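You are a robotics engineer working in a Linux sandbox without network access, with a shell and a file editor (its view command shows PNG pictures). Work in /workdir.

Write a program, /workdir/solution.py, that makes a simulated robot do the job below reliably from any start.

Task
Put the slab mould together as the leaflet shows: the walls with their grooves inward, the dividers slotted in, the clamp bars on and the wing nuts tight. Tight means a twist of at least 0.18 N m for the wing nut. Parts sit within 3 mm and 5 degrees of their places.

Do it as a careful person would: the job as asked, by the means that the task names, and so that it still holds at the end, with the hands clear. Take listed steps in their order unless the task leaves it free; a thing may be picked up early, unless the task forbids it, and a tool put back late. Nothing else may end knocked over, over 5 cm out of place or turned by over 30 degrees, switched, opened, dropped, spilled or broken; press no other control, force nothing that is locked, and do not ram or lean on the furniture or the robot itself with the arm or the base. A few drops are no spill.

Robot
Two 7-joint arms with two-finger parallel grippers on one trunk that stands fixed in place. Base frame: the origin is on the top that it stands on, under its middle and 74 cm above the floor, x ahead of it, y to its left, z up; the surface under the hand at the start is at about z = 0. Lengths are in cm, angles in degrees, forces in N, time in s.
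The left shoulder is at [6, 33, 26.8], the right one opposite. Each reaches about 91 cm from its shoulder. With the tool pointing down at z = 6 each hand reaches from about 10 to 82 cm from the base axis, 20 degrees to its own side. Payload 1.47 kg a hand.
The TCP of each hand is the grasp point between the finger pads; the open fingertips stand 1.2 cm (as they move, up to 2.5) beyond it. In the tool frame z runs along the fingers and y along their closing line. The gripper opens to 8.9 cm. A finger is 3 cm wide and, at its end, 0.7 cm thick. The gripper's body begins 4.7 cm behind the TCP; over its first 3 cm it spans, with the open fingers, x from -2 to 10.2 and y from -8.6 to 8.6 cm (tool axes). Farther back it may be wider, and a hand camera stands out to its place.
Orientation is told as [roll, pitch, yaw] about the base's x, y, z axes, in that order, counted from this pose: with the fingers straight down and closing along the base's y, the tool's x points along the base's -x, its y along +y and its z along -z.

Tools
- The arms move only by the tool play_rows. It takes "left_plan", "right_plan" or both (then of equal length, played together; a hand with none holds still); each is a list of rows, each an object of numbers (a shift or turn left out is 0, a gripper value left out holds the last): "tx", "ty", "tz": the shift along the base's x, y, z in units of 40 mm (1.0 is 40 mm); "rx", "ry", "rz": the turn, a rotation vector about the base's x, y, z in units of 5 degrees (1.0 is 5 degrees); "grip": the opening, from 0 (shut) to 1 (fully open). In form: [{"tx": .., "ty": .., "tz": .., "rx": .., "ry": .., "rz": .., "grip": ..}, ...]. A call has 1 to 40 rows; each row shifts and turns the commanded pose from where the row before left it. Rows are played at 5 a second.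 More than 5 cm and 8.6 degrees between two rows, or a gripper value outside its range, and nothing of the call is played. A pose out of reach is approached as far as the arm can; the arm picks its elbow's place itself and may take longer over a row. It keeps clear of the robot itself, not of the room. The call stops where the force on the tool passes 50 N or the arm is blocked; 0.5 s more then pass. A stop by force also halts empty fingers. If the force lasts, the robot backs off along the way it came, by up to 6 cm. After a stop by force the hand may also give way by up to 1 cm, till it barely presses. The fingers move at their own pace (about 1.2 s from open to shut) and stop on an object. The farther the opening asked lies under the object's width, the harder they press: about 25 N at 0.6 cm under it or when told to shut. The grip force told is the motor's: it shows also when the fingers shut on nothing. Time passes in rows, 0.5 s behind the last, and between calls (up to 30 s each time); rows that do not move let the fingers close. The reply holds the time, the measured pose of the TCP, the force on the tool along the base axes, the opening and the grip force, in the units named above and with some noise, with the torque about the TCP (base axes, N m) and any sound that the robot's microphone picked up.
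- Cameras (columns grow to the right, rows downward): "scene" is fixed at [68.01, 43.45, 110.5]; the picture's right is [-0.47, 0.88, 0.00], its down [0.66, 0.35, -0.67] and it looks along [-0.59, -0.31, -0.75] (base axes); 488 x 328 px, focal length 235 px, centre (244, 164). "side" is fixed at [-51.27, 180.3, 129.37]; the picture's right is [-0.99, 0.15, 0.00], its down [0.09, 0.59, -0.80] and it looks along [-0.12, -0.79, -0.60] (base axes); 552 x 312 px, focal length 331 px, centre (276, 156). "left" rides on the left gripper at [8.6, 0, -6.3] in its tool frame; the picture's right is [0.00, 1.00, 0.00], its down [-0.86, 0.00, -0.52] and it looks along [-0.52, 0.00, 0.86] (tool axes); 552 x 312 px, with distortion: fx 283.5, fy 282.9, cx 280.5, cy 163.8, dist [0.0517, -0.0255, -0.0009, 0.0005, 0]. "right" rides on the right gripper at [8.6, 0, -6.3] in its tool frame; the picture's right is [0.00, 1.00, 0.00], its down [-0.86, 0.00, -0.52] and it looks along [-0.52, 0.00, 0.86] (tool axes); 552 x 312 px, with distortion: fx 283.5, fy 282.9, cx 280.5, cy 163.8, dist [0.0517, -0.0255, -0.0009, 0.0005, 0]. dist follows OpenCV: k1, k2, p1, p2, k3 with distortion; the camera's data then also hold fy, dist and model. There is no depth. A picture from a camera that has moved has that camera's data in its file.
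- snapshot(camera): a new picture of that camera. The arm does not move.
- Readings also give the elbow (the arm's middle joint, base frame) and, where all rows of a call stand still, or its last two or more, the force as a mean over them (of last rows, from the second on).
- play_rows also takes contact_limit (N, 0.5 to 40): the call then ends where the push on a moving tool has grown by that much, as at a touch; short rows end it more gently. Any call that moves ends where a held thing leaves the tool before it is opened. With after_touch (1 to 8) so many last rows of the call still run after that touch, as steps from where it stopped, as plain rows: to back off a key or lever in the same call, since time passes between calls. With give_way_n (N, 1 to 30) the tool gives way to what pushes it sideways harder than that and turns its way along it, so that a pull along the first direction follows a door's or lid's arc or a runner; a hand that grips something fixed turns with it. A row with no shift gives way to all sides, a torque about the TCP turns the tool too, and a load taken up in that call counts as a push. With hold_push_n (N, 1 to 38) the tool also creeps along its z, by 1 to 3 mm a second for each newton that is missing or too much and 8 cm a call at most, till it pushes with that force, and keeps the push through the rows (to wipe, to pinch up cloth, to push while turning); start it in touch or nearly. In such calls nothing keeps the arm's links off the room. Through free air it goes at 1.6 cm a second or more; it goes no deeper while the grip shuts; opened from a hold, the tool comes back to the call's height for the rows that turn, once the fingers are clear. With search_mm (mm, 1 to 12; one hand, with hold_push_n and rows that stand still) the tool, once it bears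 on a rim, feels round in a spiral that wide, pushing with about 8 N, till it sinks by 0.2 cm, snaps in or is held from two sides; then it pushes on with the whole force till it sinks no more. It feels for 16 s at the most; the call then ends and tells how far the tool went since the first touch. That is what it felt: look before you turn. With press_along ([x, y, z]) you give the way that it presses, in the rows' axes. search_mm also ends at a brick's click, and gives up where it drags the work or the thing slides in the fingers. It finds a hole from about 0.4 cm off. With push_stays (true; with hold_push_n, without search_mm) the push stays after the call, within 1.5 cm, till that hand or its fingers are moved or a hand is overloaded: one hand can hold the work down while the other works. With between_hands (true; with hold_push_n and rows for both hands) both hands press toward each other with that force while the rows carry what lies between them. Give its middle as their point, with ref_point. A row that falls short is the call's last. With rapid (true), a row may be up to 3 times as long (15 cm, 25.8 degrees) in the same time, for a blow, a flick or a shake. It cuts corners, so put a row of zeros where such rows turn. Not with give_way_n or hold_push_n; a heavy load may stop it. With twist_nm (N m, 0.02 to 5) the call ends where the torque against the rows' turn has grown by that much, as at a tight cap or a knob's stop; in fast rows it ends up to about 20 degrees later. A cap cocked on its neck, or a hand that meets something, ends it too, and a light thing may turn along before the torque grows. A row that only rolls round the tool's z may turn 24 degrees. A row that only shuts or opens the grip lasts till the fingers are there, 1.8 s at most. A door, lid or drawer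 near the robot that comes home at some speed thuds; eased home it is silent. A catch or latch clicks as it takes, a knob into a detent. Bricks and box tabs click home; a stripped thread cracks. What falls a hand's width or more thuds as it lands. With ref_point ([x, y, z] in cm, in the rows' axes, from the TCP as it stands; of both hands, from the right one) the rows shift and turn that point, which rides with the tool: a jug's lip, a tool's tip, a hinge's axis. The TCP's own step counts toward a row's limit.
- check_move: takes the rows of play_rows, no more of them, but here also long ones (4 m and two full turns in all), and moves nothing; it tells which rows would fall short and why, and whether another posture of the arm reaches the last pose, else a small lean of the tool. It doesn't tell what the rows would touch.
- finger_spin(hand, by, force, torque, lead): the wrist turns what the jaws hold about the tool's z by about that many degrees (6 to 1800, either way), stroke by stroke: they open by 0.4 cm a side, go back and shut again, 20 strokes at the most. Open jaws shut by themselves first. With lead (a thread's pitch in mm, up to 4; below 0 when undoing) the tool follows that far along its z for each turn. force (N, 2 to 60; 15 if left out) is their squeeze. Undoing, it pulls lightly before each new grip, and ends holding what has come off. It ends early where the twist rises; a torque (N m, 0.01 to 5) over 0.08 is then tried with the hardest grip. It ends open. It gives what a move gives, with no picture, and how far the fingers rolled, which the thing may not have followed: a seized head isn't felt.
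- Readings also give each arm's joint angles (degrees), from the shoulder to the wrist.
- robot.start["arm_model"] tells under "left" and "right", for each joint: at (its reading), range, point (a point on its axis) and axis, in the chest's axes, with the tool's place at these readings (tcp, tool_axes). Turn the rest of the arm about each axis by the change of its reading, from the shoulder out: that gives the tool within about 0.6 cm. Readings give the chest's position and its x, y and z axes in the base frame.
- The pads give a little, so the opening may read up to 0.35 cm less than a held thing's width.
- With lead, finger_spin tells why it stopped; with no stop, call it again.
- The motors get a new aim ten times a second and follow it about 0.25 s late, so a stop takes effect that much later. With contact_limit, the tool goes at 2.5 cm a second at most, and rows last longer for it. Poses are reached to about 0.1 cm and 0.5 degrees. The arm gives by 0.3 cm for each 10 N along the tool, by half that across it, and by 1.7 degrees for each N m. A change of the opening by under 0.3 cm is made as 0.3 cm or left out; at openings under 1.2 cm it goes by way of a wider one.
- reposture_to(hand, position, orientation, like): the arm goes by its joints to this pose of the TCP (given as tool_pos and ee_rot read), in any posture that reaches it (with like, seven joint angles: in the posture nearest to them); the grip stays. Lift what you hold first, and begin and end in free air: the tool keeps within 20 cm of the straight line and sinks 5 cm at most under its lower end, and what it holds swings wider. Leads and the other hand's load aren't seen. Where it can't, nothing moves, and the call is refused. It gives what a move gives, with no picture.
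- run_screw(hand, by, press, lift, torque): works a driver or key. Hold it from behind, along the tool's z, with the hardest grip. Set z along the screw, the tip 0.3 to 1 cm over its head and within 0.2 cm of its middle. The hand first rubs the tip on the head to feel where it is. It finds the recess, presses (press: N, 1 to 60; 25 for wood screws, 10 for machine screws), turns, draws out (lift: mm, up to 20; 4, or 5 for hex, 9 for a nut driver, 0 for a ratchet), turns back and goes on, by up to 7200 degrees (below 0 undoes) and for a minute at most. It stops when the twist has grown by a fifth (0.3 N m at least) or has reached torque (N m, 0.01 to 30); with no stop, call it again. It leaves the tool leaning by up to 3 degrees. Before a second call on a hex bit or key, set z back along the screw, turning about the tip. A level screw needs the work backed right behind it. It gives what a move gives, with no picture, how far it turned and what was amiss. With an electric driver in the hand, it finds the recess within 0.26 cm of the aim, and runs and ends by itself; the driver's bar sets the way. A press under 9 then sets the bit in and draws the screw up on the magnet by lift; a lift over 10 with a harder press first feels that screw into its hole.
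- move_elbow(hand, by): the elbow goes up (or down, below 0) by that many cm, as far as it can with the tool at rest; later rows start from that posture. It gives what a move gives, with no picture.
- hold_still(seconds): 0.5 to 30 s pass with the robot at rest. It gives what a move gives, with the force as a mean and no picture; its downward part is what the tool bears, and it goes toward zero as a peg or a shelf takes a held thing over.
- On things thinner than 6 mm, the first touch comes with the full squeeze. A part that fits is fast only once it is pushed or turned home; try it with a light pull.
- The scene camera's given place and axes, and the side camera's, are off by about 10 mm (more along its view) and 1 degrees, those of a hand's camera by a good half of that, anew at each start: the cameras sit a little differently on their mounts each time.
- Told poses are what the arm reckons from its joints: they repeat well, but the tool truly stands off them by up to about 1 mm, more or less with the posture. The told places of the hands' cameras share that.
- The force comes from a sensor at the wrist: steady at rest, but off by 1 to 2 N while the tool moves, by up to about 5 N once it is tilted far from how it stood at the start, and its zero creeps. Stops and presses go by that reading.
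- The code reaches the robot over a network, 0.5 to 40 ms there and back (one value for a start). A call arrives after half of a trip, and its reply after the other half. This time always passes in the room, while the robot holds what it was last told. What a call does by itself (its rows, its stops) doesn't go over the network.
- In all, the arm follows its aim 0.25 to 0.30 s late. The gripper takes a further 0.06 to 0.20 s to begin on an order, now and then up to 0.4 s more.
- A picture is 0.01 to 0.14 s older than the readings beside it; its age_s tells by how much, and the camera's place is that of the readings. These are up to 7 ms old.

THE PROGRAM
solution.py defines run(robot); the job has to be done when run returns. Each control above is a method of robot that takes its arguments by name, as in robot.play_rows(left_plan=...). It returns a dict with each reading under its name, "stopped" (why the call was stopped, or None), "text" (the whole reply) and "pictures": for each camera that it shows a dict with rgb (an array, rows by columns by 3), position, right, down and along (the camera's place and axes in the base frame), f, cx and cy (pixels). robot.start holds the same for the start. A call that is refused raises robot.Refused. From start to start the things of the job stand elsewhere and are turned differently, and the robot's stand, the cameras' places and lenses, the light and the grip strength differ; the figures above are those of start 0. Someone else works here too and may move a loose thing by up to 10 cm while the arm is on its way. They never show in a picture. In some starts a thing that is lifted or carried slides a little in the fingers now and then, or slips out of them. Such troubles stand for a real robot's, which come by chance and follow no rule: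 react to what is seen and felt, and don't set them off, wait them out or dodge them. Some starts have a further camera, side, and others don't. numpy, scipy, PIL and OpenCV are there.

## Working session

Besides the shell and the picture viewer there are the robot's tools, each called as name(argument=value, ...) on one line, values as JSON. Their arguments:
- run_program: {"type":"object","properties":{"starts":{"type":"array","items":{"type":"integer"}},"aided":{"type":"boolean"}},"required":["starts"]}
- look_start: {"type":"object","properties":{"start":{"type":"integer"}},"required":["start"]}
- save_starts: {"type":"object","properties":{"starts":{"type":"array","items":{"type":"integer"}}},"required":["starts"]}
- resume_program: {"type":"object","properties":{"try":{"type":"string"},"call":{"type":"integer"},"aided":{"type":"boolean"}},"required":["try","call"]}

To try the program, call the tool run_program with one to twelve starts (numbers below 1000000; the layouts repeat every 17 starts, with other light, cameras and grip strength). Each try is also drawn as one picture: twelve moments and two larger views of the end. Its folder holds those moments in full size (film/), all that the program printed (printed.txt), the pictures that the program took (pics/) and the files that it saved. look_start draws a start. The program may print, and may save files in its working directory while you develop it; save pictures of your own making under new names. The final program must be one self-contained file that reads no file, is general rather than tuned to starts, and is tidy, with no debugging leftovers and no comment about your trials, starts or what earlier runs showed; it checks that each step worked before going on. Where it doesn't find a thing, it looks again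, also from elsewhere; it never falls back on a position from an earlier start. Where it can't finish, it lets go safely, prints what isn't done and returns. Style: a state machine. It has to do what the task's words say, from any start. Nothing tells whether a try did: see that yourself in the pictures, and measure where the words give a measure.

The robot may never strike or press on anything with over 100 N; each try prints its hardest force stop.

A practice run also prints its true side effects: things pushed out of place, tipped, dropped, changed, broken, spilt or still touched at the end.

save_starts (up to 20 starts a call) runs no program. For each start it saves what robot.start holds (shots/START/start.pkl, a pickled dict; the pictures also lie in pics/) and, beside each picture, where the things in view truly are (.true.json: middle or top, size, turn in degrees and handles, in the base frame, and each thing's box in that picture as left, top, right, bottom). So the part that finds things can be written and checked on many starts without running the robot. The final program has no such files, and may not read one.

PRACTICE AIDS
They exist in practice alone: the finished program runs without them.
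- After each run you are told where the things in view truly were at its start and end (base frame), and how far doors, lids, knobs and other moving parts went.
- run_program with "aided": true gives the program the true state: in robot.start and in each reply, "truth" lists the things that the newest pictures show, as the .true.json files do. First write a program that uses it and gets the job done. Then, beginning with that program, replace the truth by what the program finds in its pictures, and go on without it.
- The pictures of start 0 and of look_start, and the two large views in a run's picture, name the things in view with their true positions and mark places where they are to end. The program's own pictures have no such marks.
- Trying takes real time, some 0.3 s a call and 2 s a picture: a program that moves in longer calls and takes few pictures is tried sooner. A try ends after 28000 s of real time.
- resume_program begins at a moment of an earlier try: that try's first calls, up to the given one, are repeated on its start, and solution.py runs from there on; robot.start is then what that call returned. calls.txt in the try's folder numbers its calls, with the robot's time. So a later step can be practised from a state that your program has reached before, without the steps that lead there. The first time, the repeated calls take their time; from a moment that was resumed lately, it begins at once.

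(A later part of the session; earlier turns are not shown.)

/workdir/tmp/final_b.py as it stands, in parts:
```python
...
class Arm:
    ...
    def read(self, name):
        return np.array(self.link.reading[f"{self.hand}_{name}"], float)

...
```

```bash
cd /workdir && sed -n 2085,2845p solution.py
```

```text
class Job:
    """The state machine. Each state is a method that returns the next state, or None at the end."""

    def __init__(self, robot):
        link = Link(robot)
        self.arms = [Arm(link, hand) for hand in HANDS]
        self.room = Room(self.arms)
        self.planner = Planner(self.room)
        self.views, self.bench, self.berth = [], None, None
        self.plan = self.goal = self.sought = self.stray = self.leaning = None
        self.resume_at = self.survey
        self.setbacks = self.all_setbacks = self.pushes = self.new_plans = 0

    @property
    def mould(self):
        return self.room.mould

    @property
    def hold(self):
        return self.plan.holds[0]

    def nearest_first(self, point):
        return sorted(self.arms, key=lambda arm: np.linalg.norm((point - arm.chain.shoulder)[:2]))

    # ------------------------------------------------------------ finding everything

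    def look_around(self):
        """Each hand turns on the spot, high up, to find the base and the leaflet."""
        for arm in self.arms:
            arm.line(arm.pose.at_height(max(38, arm.pose.p[2])))
            spot = arm.pose.p
            if self.setbacks:
                spot = OUTLOOKS[self.setbacks % len(OUTLOOKS)] * np.array([1, np.sign(arm.chain.shoulder[1]), 1])
                self.room.park(self.room.other(arm))
            azimuth = heading(spot - arm.chain.shoulder)
            rolls = np.linspace(30, 330, 5)[::1 if (arm.pose.yaw + 180 - azimuth) % 360 < 180 else -1]
            arm.reposture(Pose(spot, tool_axes(azimuth + rolls[0])))
            for roll in rolls:
                arm.line(Pose(spot, tool_axes(azimuth + roll)))
                self.views.append(self.room.view(arm))
            arm.straighten()
        base = find_base(self.views)
        if base is None:
            raise Trouble("the base was not found")
        for arm in self.arms:
            white_balance(self.views, base, arm.eye)
        self.note_surroundings(base)
        self.room.mould = Mould(base)
        return self.calibrate

    def note_surroundings(self, base):
        """The leaflet tells how the bench is laid out, and where the wall behind it is."""
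        leaflet = find_leaflet(self.views, base)
        if leaflet is None:
            raise Trouble("the leaflet was not found")
        self.room.fixtures = leaflet_boxes(leaflet) + wall_boxes(leaflet)
        self.room.other_work = leaflet_boxes(leaflet, 36, 120)
        self.bench = Pose(base.p, leaflet.R)

    def calibrate(self):
        """Views of the base from all round give its place, and how the cameras sit on the hands."""
        base = self.mould.base
        middle = base.pose(FLOOR_TOP * Z)
        for arm in self.nearest_first(middle)[::-1]:
            poses = self.room.viewpoints(arm, middle, 30, 5)
            poses += self.room.viewpoints(arm, middle, 25, 2, slants=(0, 15, 45))[::-1]
            self.views += self.room.views_from(arm, poses)
        eyes, trials = [arm.eye for arm in self.arms], []
        for quarter in (0, 90):
            for eye in eyes:
                eye.error = np.zeros(6)
            group = Group([Thing(BASE, base.pose.turned(quarter * Z))], (1, 1, 0.05, 0, 0, 4))
            fit(self.views, [group], eyes=eyes, reaches=(12, 9) + COARSE)
            trials.append((group.quality, group.things[0].pose, [eye.error for eye in eyes]))
        quality, base.pose, errors = max(trials, key=lambda trial: trial[0])
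        if quality < 0.6:
            raise Trouble("the base's outline does not fit the pictures")
        for eye, error in zip(eyes, errors):
            eye.error = error
            white_balance(self.views, base.pose, eye)
        self.note_surroundings(base.pose.at_height(0))
        return self.survey

    def look_over(self, spots, distance, count, screens=Boxes()):
        """Views of spots, past some screens, each by the nearer arm that can see it."""
        plans = {arm: [] for arm in self.arms}
        for spot in spots:
            wanted = count
            for arm in self.nearest_first(spot):
                poses = self.room.viewpoints(arm, spot, distance, wanted, screens) if wanted else []
                plans[arm] += poses
                wanted -= len(poses)
        return [view for arm, poses in plans.items() for view in self.room.views_from(arm, poses)]

    def survey(self):
        """Finds the parts in their holders and the wing nuts on the bench."""
        room, base = self.room, self.mould.base
        self.views += self.look_over(self.bench([(x, 3, 3) for x in (-36, -22, 22, 36)]), 30, 2)
        for kinds, count in (([LONG_WALL], 2), ([SHORT_WALL], 2), ([ONE_SLOT, TWO_SLOT], 3), ([BAR], 2)):
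            frame = self.bench.at_height(base.pose.p[2] + HOLDER_TOP)
            room.loose += find_standing(self.views, kinds, frame, (56, 28), room.things, count)
        groups = [Group([base], (1, 1, 0.1, 0, 0, 4))] + [Group([thing], LOOSE) for thing in room.loose]
        fit(self.views, groups, eyes=[arm.eye for arm in self.arms], reaches=(5,) + FINE)
        self.mould.level = base.pose.p[2]
        for kinds, width, rim in (((LONG_WALL, SHORT_WALL), 20.0, 2.5), ((ONE_SLOT, TWO_SLOT), 21.5, 1.75)):
            parts = [thing for thing in room.loose if thing.kind in kinds]
            if parts:
                holder = Holder(parts, self.bench, width, rim)
                room.fixtures += holder.boxes
                room.free_spots += holder.free_spots
                room.other_work += holder.beyond if ONE_SLOT in kinds else Boxes()
        spots = brass_spots(self.views, self.bench, (65, 50), (0.9,), room.things)
        room.loose += find_nuts(self.views, spots, room.things)
        self.setbacks = 0
        return self.make_room

    def make_room(self):
        """Where a place lies too near a shoulder for either hand, chooses a berth for the base a little way on."""
        self.berth = self.mould.base.pose.p + self.planner.best_slide()
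        return self.slide_base

    def slide_base(self):
        """Draws the empty base to its berth by a rail, which the fingers take just over the plate."""
        base, self.resume_at = self.mould.base, self.slide_base
        shift = (self.berth - base.pose.p) * [1, 1, 0]
        holds = [hold for hold in self.planner.picks(base, RAIL_GRIPS)
                 if self.room.effort(hold.arm, (base.pose @ hold.grip.pose).moved(shift), 1, base) < math.inf]
        if np.linalg.norm(shift) < 1 or not holds or self.setbacks > 6:
            self.setbacks = 0
            return self.choose
        arm, grip = holds[0].arm, holds[0].grip
        self.room.park(self.room.other(arm))
        arm.set_opening(grip.opening)
        self.room.go(arm, (base.pose @ grip.pose).raised(8))
        arm.straighten()
        self.mould.measure([self.room.view(arm)], self.room.things)
        goal = base.pose @ grip.pose
        arm.line(goal.raised(1.5))
        arm.feel(goal.p - 0.8 * Z - arm.pose.p, step=0.08)
        arm.play([row(0.26 * Z), row()])
        if arm.pose.p[2] > goal.p[2] + 0.45 or not grip.fits(arm.shut()):
            self.planner.failed_picks.append(goal)
            arm.release(grip.opening)
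            raise Trouble("the fingers missed the base's rail")
        start = arm.pose.p
        arm.feel(shift + 0.05 * Z, limit=25, step=0.2)
        held = grip.fits(arm.opening)
        self.mould.move_to(base.pose.moved((arm.pose.p - start) * [1, 1, 0]))
        arm.release(grip.opening)
        if not held:
            raise MouldMoved("the fingers slid off the base's rail")
        self.mould.measure([self.room.view(arm)], self.room.things)
        if np.linalg.norm((self.berth - base.pose.p)[:2]) >= 1:
            raise Trouble("the base has not slid far enough")
        return self.slide_base

    def find_mould(self):
        """Looks for the mould anew, from all sides."""
        base = self.mould.base.pose
        for arm in self.arms:
            self.room.back_out(arm)
        views = self.look_over([base(FLOOR_TOP * Z)], 36, 5)
        found = find_base(views)
        if found is None:
            raise MouldMoved("the mould was not found")
        self.mould.move_to(flat(*found.p[:2], base.p[2], base.yaw + wrap(found.yaw - base.yaw, 90)))
        self.mould.measure(views, self.room.things, 1.5)
        return self.regroup

    def find(self, views, kind, point, radius):
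        """Adds a part that the views show near a point to those known; tells whether there was one."""
        if kind is NUT:
            found = self.nuts_near(views, point, radius)
        else:
            targets = [self.mould.target(place) for place in self.mould.open_places() if place.kind is kind]
            found = find_stray(views, kind, point, radius, self.room.things, self.room.fixtures, targets)
        self.room.loose += found
        self.stray = min(found, key=lambda thing: np.linalg.norm(thing.middle - point), default=None)
        return bool(found)

    def nuts_near(self, views, point, radius):
        """The wing nuts near a point; where the views leave doubt, the likeliest spots get a closer look."""
        things = self.room.things
        spots = brass_spots(views, flat(*point[:2]), (radius, radius), (0.9, 3.2, 8.5), things)
        found = find_nuts(views, spots, things)
        if found and len(found[0].views) > 2:
            return found
        for spot in [nut.middle for nut in found] or spots[:2]:
            close = self.look_over([spot], 22, 3, joined(thing.boxes for thing in things))
            if nuts := find_nuts(views + close, [spot], things):
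                return nuts
        return found

    def search_near(self):
        """Looks from all sides where a part was last known to be, and then round that spot."""
        kind, spot = self.sought[0], np.r_[self.sought[1][:2], 2.0]
        views = self.look_over([spot], 28, 4)
        self.mould.in_doubt |= kind is not NUT
        if not self.find(views, kind, spot, 15):
            views += self.look_over([spot + 17 * direction(angle) for angle in range(0, 360, 90)], 30, 2)
            self.find(views, kind, spot, 30)
        return self.choose

    def search_wide(self):
        """Looks over the whole bench, spot by spot, for a part of the kind that is wanted next."""
        kind = self.mould.open_places()[0].kind
        spots = self.bench([(x, y, 2) for x in (0, -28, 28, -52, 52) for y in (4, -20)])
        for spot in spots:
            if self.find(self.look_over([spot], 32, 3), kind, spot, 20):
                return self.choose
        print(f"No {kind.name} was found.")
        return self.give_up

    # ------------------------------------------------------------ fetching a part

    def choose(self):
        """Chooses the next part, its place, the hands and the grips; a part that had strayed goes first."""
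        places, self.resume_at = self.mould.open_places(), self.choose
        if self.mould.in_doubt:
            return self.check_mould
        if not places:
            return self.tighten if self.mould.untried else self.finish
        things = [thing for thing in self.room.loose if thing.kind is places[0].kind]
        if not things:
            return self.search_wide
        for place, thing in itertools.product(places, things):
            if self.mould.contains(place, thing):
                return self.adopt(place, thing)
        self.plan = self.best_plan(places, things)
        if not self.plan:
            self.room.loose.remove(things[0])
            raise Missing(f"no way was found to fetch a {things[0].kind.name}", things[0].kind, things[0].middle)
        return self.hover

    def best_plan(self, places, things):
        """The plan for one of the things, or None. A stray goes first, and is pushed free if it is hard to get at."""
        planner = self.planner
        if self.stray in things:
            plan = planner.by_caution(planner.plan, places, [self.stray])
            if not plan and not planner.puts(places, self.stray):
                raise MouldMoved(f"no hand can reach the place of the {self.stray.kind.name}")
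            if not plan or not plan.holds[0].place and plan.holds[0].cost > AWKWARD + 1.5 * self.pushes:
                plan = planner.by_caution(planner.push_free, self.stray) or plan
            if plan:
                return plan
        return planner.by_caution(planner.plan, places, things)

    def adopt(self, place, thing):
        """Goes on with a part that has slipped into its place."""
        if thing.kind is not NUT:
            self.room.loose.remove(thing)
            place.thing = Thing(place.kind, self.mould.target(place))
            return self.choose
        thing.pose = flat(*self.mould.target(place).p[:2], self.mould.base.pose.p[2] + THREAD_TOP, thing.pose.yaw)
        self.reach_nut(place, thing)
        self.room.loose.remove(thing)
        height = self.target.p[2] + self.nut_gap() - 0.1
        thing.pose = self.target.at_height(height).turned(-self.swept(thing.pose.yaw) * Z)
        self.hold.arm.set_opening(STROKE_OPENING)
        return self.run_down

    def hover(self):
        """Looks at the part from just above; if it has moved, the plan is made anew.

        A stray that has been found time and again is trusted, even if it is badly seen from there.
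        """
        thing, arm, grip = self.plan.thing, self.hold.arm, self.hold.grip
        pose, stance = thing.pose, thing.stance
        self.room.park(self.room.other(arm))
        arm.set_opening(grip.opening)
        self.room.go(arm, (pose @ grip.pose).backed(7))
        arm.straighten()
        trusted = thing is self.stray and self.setbacks >= 3
        if not relocate(thing, self.room.view(arm), self.room.things) and not trusted:
            self.room.loose.remove(thing)
            raise Missing(f"the {thing.kind.name} is not where it was", thing.kind, thing.middle)
        self.goal = thing.stance @ stance.inv() @ pose @ grip.pose
        shift, turn = pose.gap(thing.pose)
        self.new_plans = self.new_plans + 1 if np.linalg.norm(shift) > 1 or np.linalg.norm(turn) > 15 else 0
        if self.new_plans > 3:
            self.new_plans = 0
            self.room.loose.remove(thing)
            raise Missing(f"the {thing.kind.name} looks different each time", thing.kind, thing.middle)
        return self.choose if self.new_plans else self.reach_down

    def reach_down(self):
        """Feels down to the part; after a touch just short of the goal, the fingertips keep room to shut above that."""
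        arm, grip, along = self.hold.arm, self.hold.grip, self.goal.R[:, 2]
        arm.line(self.goal.backed(3.5))
        touched = arm.feel(self.goal.p + 0.3 * grip.low * along - arm.pose.p, step=0.3)
        if touched and (self.goal.p - arm.pose.p) @ along > 0.5:
            arm.release(grip.opening)
            raise Trouble(f"the fingers met something at the {self.plan.thing.kind.name}")
        if touched and grip.low:
            arm.feel(0.45 * along, limit=2.5, step=0.06)
< truncated lines 297-455 >
...se.p[2] - rest.p[2]
        if not touched or excess > 2.5:
            raise Trouble(f"the {kind.name} did not meet the mould as it should")
        standing = flat(*arm.load.pose.p[:2], rest.p[2], arm.load.pose.yaw)
        if abs(excess) > (0.3 if kind is NUT else 0.15) or self.plan.misses:
            arm.set_opening(grip.width + LOOSENED)
            arm.feel((standing @ grip.pose).p - arm.pose.p)
            if not grip.fits(arm.shut()):
                arm.release(grip.opening)
                raise Missing(f"the fingers lost the {kind.name} on the mould", kind, rest.p)
        arm.take(Thing(kind, standing))
        arm.line(arm.pose.raised(OVER_STUDS - rest.p[2]))
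        return self.line_up

    def line_up(self):
        """Brings the part just over its place, by views that show both."""
        arm, place = self.hold.arm, self.hold.place
        self.room.go(arm, self.aim(OVER_STUDS))
        arm.straighten()
        arm.line(self.aim(place.entry + 0.8))
        self.plan.sighted = False
        for _ in range(2):
            arm.settle(self.aim(place.entry + 0.5))
            self.plan.sighted = self.measure(0.09 if self.plan.sighted else 0.5)
        return self.seat

    def measure(self, doubt):
        """One view shows both the held part and the mould; tells whether the part was made out."""
        arm = self.hold.arm
        view, load = self.room.view(arm), arm.load
        frame = Pose(arm.pose.p, load.pose.R)
        seen = load.kind is not NUT and refit(load, [view], (doubt, 0.1, 0, 0, 0, 0.3), frame)
        arm.held.pose = arm.pose.inv() @ load.pose
        self.mould.measure([view], self.room.things + [load], 0.15)
        return seen

    def seat(self):
        """Lowers the part very gently, a little to one side each time that it stands on a rim.

        After a miss the tries are spread more widely. A part that misses again is laid down and taken anew,
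        unless its place in the fingers has been seen.
        """
        arm, place, misses = self.hold.arm, self.hold.place, self.plan.misses
        pecks, limit = (NUT_PECKS, 2.0) if place.kind is NUT else (PECKS, 1.0)
        if misses:
            spread = (1 + misses / 2) * np.array([0.17, 0.17, 0] if place.kind is NUT else [0.08, 0.08, 0.3])
            pecks = pecks[:1] + list(spread * self.room.chance.normal(size=(14, 3)))
        above = place.entry + (0.45 if place.kind is NUT else 0.3)
        for aside in pecks:
            arm.settle(self.aim(above, aside))
            arm.feel((place.entry - 0.45 - self.foot) * Z, limit=limit, step=0.06)
            excess = self.foot - place.entry
            if excess < -0.3 and self.press_home():
                self.plan.thing.pose = self.target.at_height(self.mould.base.pose.p[2] + place.home)
                return self.run_down if place.kind is NUT else self.let_go
            if place.kind is NUT and excess > 0.15:  # it has slid down between the pads
                arm.held.pose = arm.pose.inv() @ arm.load.pose.raised(-excess)
            arm.play(rows_between(arm.pose, arm.pose.raised(above - self.foot), 0.5))
            if excess < -0.3 or excess > 0.2 and place.kind is not NUT:
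                break
        self.plan.misses += 1
        if misses and not self.plan.sighted:
            self.plan_to_lay_down()
        raise Trouble(f"the {place.kind.name} did not go in")

    def press_home(self):
        """Slides the part down in its guides, with a nudge where it catches; tells whether it is far enough in."""
        arm, place = self.hold.arm, self.hold.place
        axes, last = self.target.R[:, :2], np.zeros(2)
        for nudge in np.array(NUDGES):
            if nudge.any():
                arm.play([row(0.25 * Z), row(axes @ (nudge - last))])
                last = nudge
            arm.feel((place.home - 0.3 - self.foot) * Z, limit=4.5)
            if self.foot < place.home + 0.15:
                return True
        arm.play([row(-axes @ last)])
        return self.foot < place.home + max(0.36, 0.25 * (place.entry - place.home))

    def let_go(self):
        """Lets go of the part, and presses both its ends down."""
        arm, place, grip = self.hold.arm, self.hold.place, self.hold.grip
        place.thing, self.resume_at = Thing(place.kind, self.target), self.check_part
        arm.set_opening(grip.opening)
        arm.line(arm.pose.raised(5))
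        far = -np.sign(grip.pose.p[0]) * place.kind.length * np.array([0.3, 0.15, 0])
        excess = [self.press(place.thing, spots, 12) for spots in (far, -far)]
        if abs(excess[0]) > 0.3:
            excess[0] = self.press(place.thing, far, 12)
        if np.abs(excess).max() > 0.3:
            place.thing, self.resume_at = None, self.choose
            raise Missing(f"the {place.kind.name} is not down in its place", place.kind, self.target.p)
        return self.check_part

    def check_part(self):
        """Checks from above that the part is in its place."""
        arm, place = self.hold.arm, self.hold.place
        self.resume_at = self.choose
        self.room.go(arm, (place.thing.pose @ self.hold.grip.pose).backed(7))
        arm.set_opening(FULL_OPEN)
        if not self.mould.measure([self.room.view(arm)], self.room.things):
            self.setbacks = 0
        return self.choose

    def check_mould(self):
        """Looks at the mould from all sides. A long wall astray is righted; other parts are put in anew."""
        mould = self.mould
        astray = mould.measure(self.look_over([mould.base.pose(FLOOR_TOP * Z)], 28, 4), self.room.things)
        self.leaning = next((place for place in astray if place.kind is LONG_WALL and place.rightings < 3), None)
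        if self.leaning:
            return self.right_wall
        mould.in_doubt = False
        for place in filter(mould.is_open_to, astray):
            place.thing = None
            raise Missing(f"a {place.kind.name} does not sit in its place", place.kind, mould.target(place).p)
        for place in astray:
            place.spoilt = True
        return self.choose

    def right_wall(self):
        """Sets open fingers astride a long wall that may lean, and eases it upright from either side."""
        self.leaning.rightings += 1
        wall = self.leaning.thing
        wall.pose = self.mould.target(self.leaning)
        for hold in self.planner.by_caution(self.planner.picks, wall, RIGHTING_GRIPS)[:1]:
            arm, astride = hold.arm, wall.pose @ hold.grip.pose
            self.room.park(self.room.other(arm))
            arm.set_opening(hold.grip.opening)
            self.room.go(arm, astride.raised(5))
            if not arm.feel(astride.p - arm.pose.p, step=0.3):
                for side in (-1, 1):
                    shift = side * (arm.opening - wall.kind.width) / 2 * wall.pose.R[:, 1]
                    arm.feel(astride.p + shift - arm.pose.p, limit=6)
                arm.line(astride)
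            arm.line(astride.raised(5))
        return self.check_mould

    def press(self, thing, spots, force):
        """Presses on a part with shut fingers, at the first spot in reach; returns by how much it stands too high."""
        arm, start = self.hold.arm, self.hold.arm.pose
        tips = [Pose(thing.pose((spot, 0, thing.kind.height)), start.R) for spot in spots]
        tools = [tip.backed(finger_reach(0)).raised(1.5 * abs(start.R[2, 0])) for tip in tips]
        hand, obstacles = gripper_boxes(0), self.room.obstacles(arm)
        tool = next((tool for tool in tools if self.room.gap(arm, tool.raised(1), hand, obstacles, 4) > 0.5), tools[-1])
        arm.shut()
        arm.follow([tool.at_height(start.p[2]), tool.raised(1.6)])
        arm.feel(-2.4 * Z, limit=force, step=0.2)
        excess = arm.pose.p[2] - tool.p[2]
        arm.line(tool.at_height(start.p[2]), step=1.0)
        return excess

    # ------------------------------------------------------------ the wing nuts

    def reach_nut(self, place, nut):
        """Brings open fingers down round a wing nut that is on its stud."""
        puts = self.planner.by_caution(self.planner.puts, [place], nut)
        if not puts:
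            raise Trouble("no hand can turn the wing nut")
        self.plan = Plan(nut, puts[:1])
        arm = self.hold.arm
        self.room.park(self.room.other(arm))
        arm.set_opening(STROKE_OPENING)
        self.room.go(arm, self.stroke_pose.raised(STROKE_LIFT))
        arm.straighten()
        self.mould.measure([self.room.view(arm)], self.room.things)
        arm.line(self.stroke_pose.raised(1.5))
        if arm.feel(self.stroke_pose.p - arm.pose.p, step=0.3):
            raise Trouble("the fingers met something at the wing nut")

    def swept(self, yaw):
        """How many degrees into a stroke a wing nut's yaw lies."""
        return wrap(self.target.yaw - yaw - 100) + 100

    @property
    def stroke_pose(self):
        """The tool's pose on the wing nut, as early in a stroke as its wings allow."""
        nut = self.plan.thing.pose
        angle = wrap(self.swept(nut.yaw) - 80, 180) + 80
        return self.target.at_height(nut.p[2] + 0.1).turned(-angle * Z) @ self.hold.grip.pose

    def regrip(self):
        """Opens the fingers, rolls back and takes the wings anew."""
        arm, start = self.hold.arm, self.stroke_pose
        arm.held = None
        back = self.swept(arm.pose.yaw + 180) - self.swept(start.yaw + 180)
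        arm.play([row(opening=STROKE_OPENING)] + roll_rows(back, 22.5))
        arm.play(rows_between(arm.pose, start) + [row(opening=0)])
        if not self.hold.grip.fits(arm.opening):
            arm.release(STROKE_OPENING, STROKE_LIFT)
            self.hold.place.thing = None
            raise Missing("the fingers missed the wing nut on its stud", NUT, start.p)

    def turn_nut(self, angle, step, **limit):
        """Screws the wing nut on by an angle, or to the end of the stroke; tells whether it was stopped early."""
        arm, nut = self.hold.arm, self.plan.thing
        if arm.held or arm.opening > 1 or self.swept(arm.pose.yaw + 180) > STROKE_END - 15:
            self.regrip()
        before = self.swept(arm.pose.yaw + 180)
        stopped = arm.play(roll_rows(-min(angle, STROKE_END - before), step), **limit)
        turned = self.swept(arm.pose.yaw + 180) - before
        nut.pose = flat(*self.target.p[:2], nut.pose.p[2] - THREAD_PITCH * turned / 360, arm.pose.yaw + 180)
        return stopped is not None

    def nut_gap(self):
        """How far the wing nut is over the bar, as a touch on its wings tells."""
        self.hold.arm.release(STROKE_OPENING, 3)
        return self.press(Thing(NUT, self.target), [0], 3)

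    def run_down(self):
        """Spins the wing nut down to just over the bar, for one tight nut alone would tip the bar up."""
        nut, place = self.plan.thing, self.hold.place
        for _ in range(16):
            left = (nut.pose.p[2] - self.target.p[2]) / THREAD_PITCH * 360 - SLACK
            if left < 10 or self.turn_nut(left, 22.5, twist_nm=0.2):
                break
        if abs(self.nut_gap()) > 0.3:
            raise Missing("the wing nut has not gone down its stud", NUT, nut.middle)
        place.thing, self.setbacks = nut, 0
        self.mould.in_doubt |= not self.mould.open_places()
        return self.choose

    def tighten(self):
        """Turns the next wing nut till it meets the bar, then step by step till it bears the twist of a tight one."""
        place = self.mould.untried[0]
        self.reach_nut(place, place.thing)
        arm = self.hold.arm
        idle = arm.twist(2)
        for _ in range(6):
            if self.turn_nut(180, 5, twist_nm=0.15):
                break
        for _ in range(40):
            self.turn_nut(4, 2)
            twist = arm.read("wrist_torque")[2] - idle
            twist = arm.twist(6) - idle if twist > TIGHT - 0.12 else twist
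            if twist > TIGHT:
                print(f"A wing nut bears a twist of {twist:.2f} N m.")
                arm.release(STROKE_OPENING, STROKE_LIFT)
                del self.mould.untried[0]
                self.setbacks = 0
                return self.choose
        arm.release(STROKE_OPENING, STROKE_LIFT)
        raise Trouble("the wing nut does not get tight")

    # ------------------------------------------------------------ setbacks and the end

    def setback(self, state, trouble):
        """The state to go on with after a trouble."""
        print(f"Setback: {trouble}.")
        self.setbacks += 1
        self.all_setbacks += 1
        if state in (self.give_up, self.finish):
            return self.finish if state == self.give_up else None
        if self.setbacks > SETBACKS_PER_PART or self.all_setbacks > SETBACKS_IN_ALL:
            return self.give_up
        if state in (self.look_around, self.calibrate):
            return self.look_around
        if isinstance(trouble, MouldMoved) or state == self.find_mould:
            return self.find_mould
        if state in (self.hover, self.reach_down, self.push_part, self.pick_up):
            self.planner.failed_picks.append(self.plan.thing.pose @ self.hold.grip.pose)
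        if isinstance(trouble, Missing):
            self.sought = trouble.kind, trouble.point
            return self.search_near
        if any(arm.held for arm in self.arms):
            self.plan.troubles += 1
            if self.plan.troubles > 3 or isinstance(trouble, Turned) and not self.plan.spot:
                self.plan_to_lay_down()
        return self.regroup

    def regroup(self):
        """Lifts the hands clear, and takes the job up again."""
        for arm in self.arms:
            self.room.back_out(arm)
        return self.carry if any(arm.held for arm in self.arms) else self.resume_at

    def give_up(self):
        """Lays down what a hand still holds."""
        for arm in self.arms:
            if arm.held:
                with contextlib.suppress(Trouble):
                    self.plan_to_lay_down()
                    self.lay_down()
            if arm.held:
                arm.feel(-arm.pose.p[2] * Z, step=0.3)
                arm.release(arm.opening + 1.5)
        return self.finish

    def finish(self):
        """Takes the hands away, and tells what isn't done."""
        places = self.mould.places if self.mould else [place for step in leaflet_steps() for place in step]
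        left = [place.kind.name for place in places if not place.thing or place.spoilt]
        left += ["tightening the wing nuts"] if not self.mould or self.mould.untried else []
        print("Not done: " + ", ".join(left) + "." if left else "The mould is put together.")
        for arm in self.arms:
            with contextlib.suppress(Trouble):
                self.room.park(arm)
        return None


def run(robot):
    job = Job(robot)
    state = job.look_around
    while state:
        try:
            state = state()
        except (Trouble, ValueError, cv2.error) as trouble:
            state = job.setback(state, trouble)
```

```bash
cd /workdir && grep -nE "truth|log\(|open\(|pickle|\.save|imwrite|trial run|earlier run|TODO|debug" solution.py; sed -n 1,45p solution.py; python -m pyflakes solution.py 2>/dev/null; python -c "import ast;ast.parse(open('solution.py').read());print('ok')"; cp solution.py tmp/final_c.py; diff tmp/final_b.py tmp/final_c.py
```

```text
924:    return np.clip(low / (high + 5), 0.55, 0.85) + 0.1 * np.log(low + 20)
928:    return lambda colours: np.log(np.maximum(colours @ tint.astype(np.float32), 0) + 25)
"""Assembles the slab mould: long walls, short walls, dividers, clamp bars and wing nuts.

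Lengths are in cm and angles in degrees. The job runs as a state machine (class Job).
"""
import contextlib
import functools
import itertools
import math

import cv2
import numpy as np
from scipy.spatial.transform import Rotation

HANDS = ("left", "right")
X, Y, Z = np.eye(3)
TOOL_DOWN = np.diag([-1.0, 1.0, -1.0])


class Trouble(Exception):
    """A step did not work; the state machine decides how to go on."""


class NoWay(Trouble):
    """A hand cannot get to a pose, or the robot would not carry out a call."""


class MouldMoved(Trouble):
    """The mould is not where it was thought to be."""


class Turned(Trouble):
    """A part has turned in the fingers, which still hold it."""


class Missing(Trouble):
    """A part is not where it was thought to be; it was last known near a point."""

    def __init__(self, text, kind, point):
        super().__init__(text)
        self.kind, self.point = kind, point


# ---------------------------------------------------------------- poses

def spin(vector):
ok
1189,1190c1189,1192
<         starts = [resting(point, yaw, tilt) for tilt in (115, 0) for yaw in range(0, 360, 20)]
<         starts = sorted(starts, key=lambda pose: np.linalg.norm(self.misfit(pose, 1.5)))[:5]
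---
>         starts = []
>         for tilt, count in (115, 4), (0, 3):
>             poses = [resting(point, yaw, tilt) for yaw in range(0, 360, 20)]
>             starts += sorted(poses, key=lambda pose: np.linalg.norm(self.misfit(pose, 1.5)))[:count]
1353c1355
<             before, thing.pose = thing.pose, sight.locate(thing.middle, 0.3)[1].pose
---
>             before, thing.pose, thing.views = thing.pose, sight.locate(thing.middle, 0.3)[1].pose, sight.views
2081c2083
< SETBACKS_PER_PART, SETBACKS_IN_ALL = 16, 60
---
> SETBACKS_PER_PART, SETBACKS_IN_ALL = 28, 90
2095c2097
<         self.setbacks = self.all_setbacks = self.pushes = 0
---
>         self.setbacks = self.all_setbacks = self.pushes = self.new_plans = 0
2362c2364,2369
<         return self.choose if np.linalg.norm(shift) > 1 or np.linalg.norm(turn) > 15 else self.reach_down
---
>         self.new_plans = self.new_plans + 1 if np.linalg.norm(shift) > 1 or np.linalg.norm(turn) > 15 else 0
>         if self.new_plans > 3:
>             self.new_plans = 0
>             self.room.loose.remove(thing)
>             raise Missing(f"the {thing.kind.name} looks different each time", thing.kind, thing.middle)
>         return self.choose if self.new_plans else self.reach_down
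2433c2440
<         """The other hand takes the part in free air."""
---
>         """The other hand takes the part in free air; a part that has turned in the grip may need a new meeting."""
2435a2443,2445
>         if giver.chain.solve(giver.holding(self.plan.meetings[0])) is None:
>             as_held = Hold(giver, Grip(giver.held.pose.inv(), giving.grip.width, giving.grip.opening, 0), 0)
>             self.plan.meetings[0] = self.planner.meeting(self.plan.thing, as_held, taking) or self.plan.meetings[0]
```

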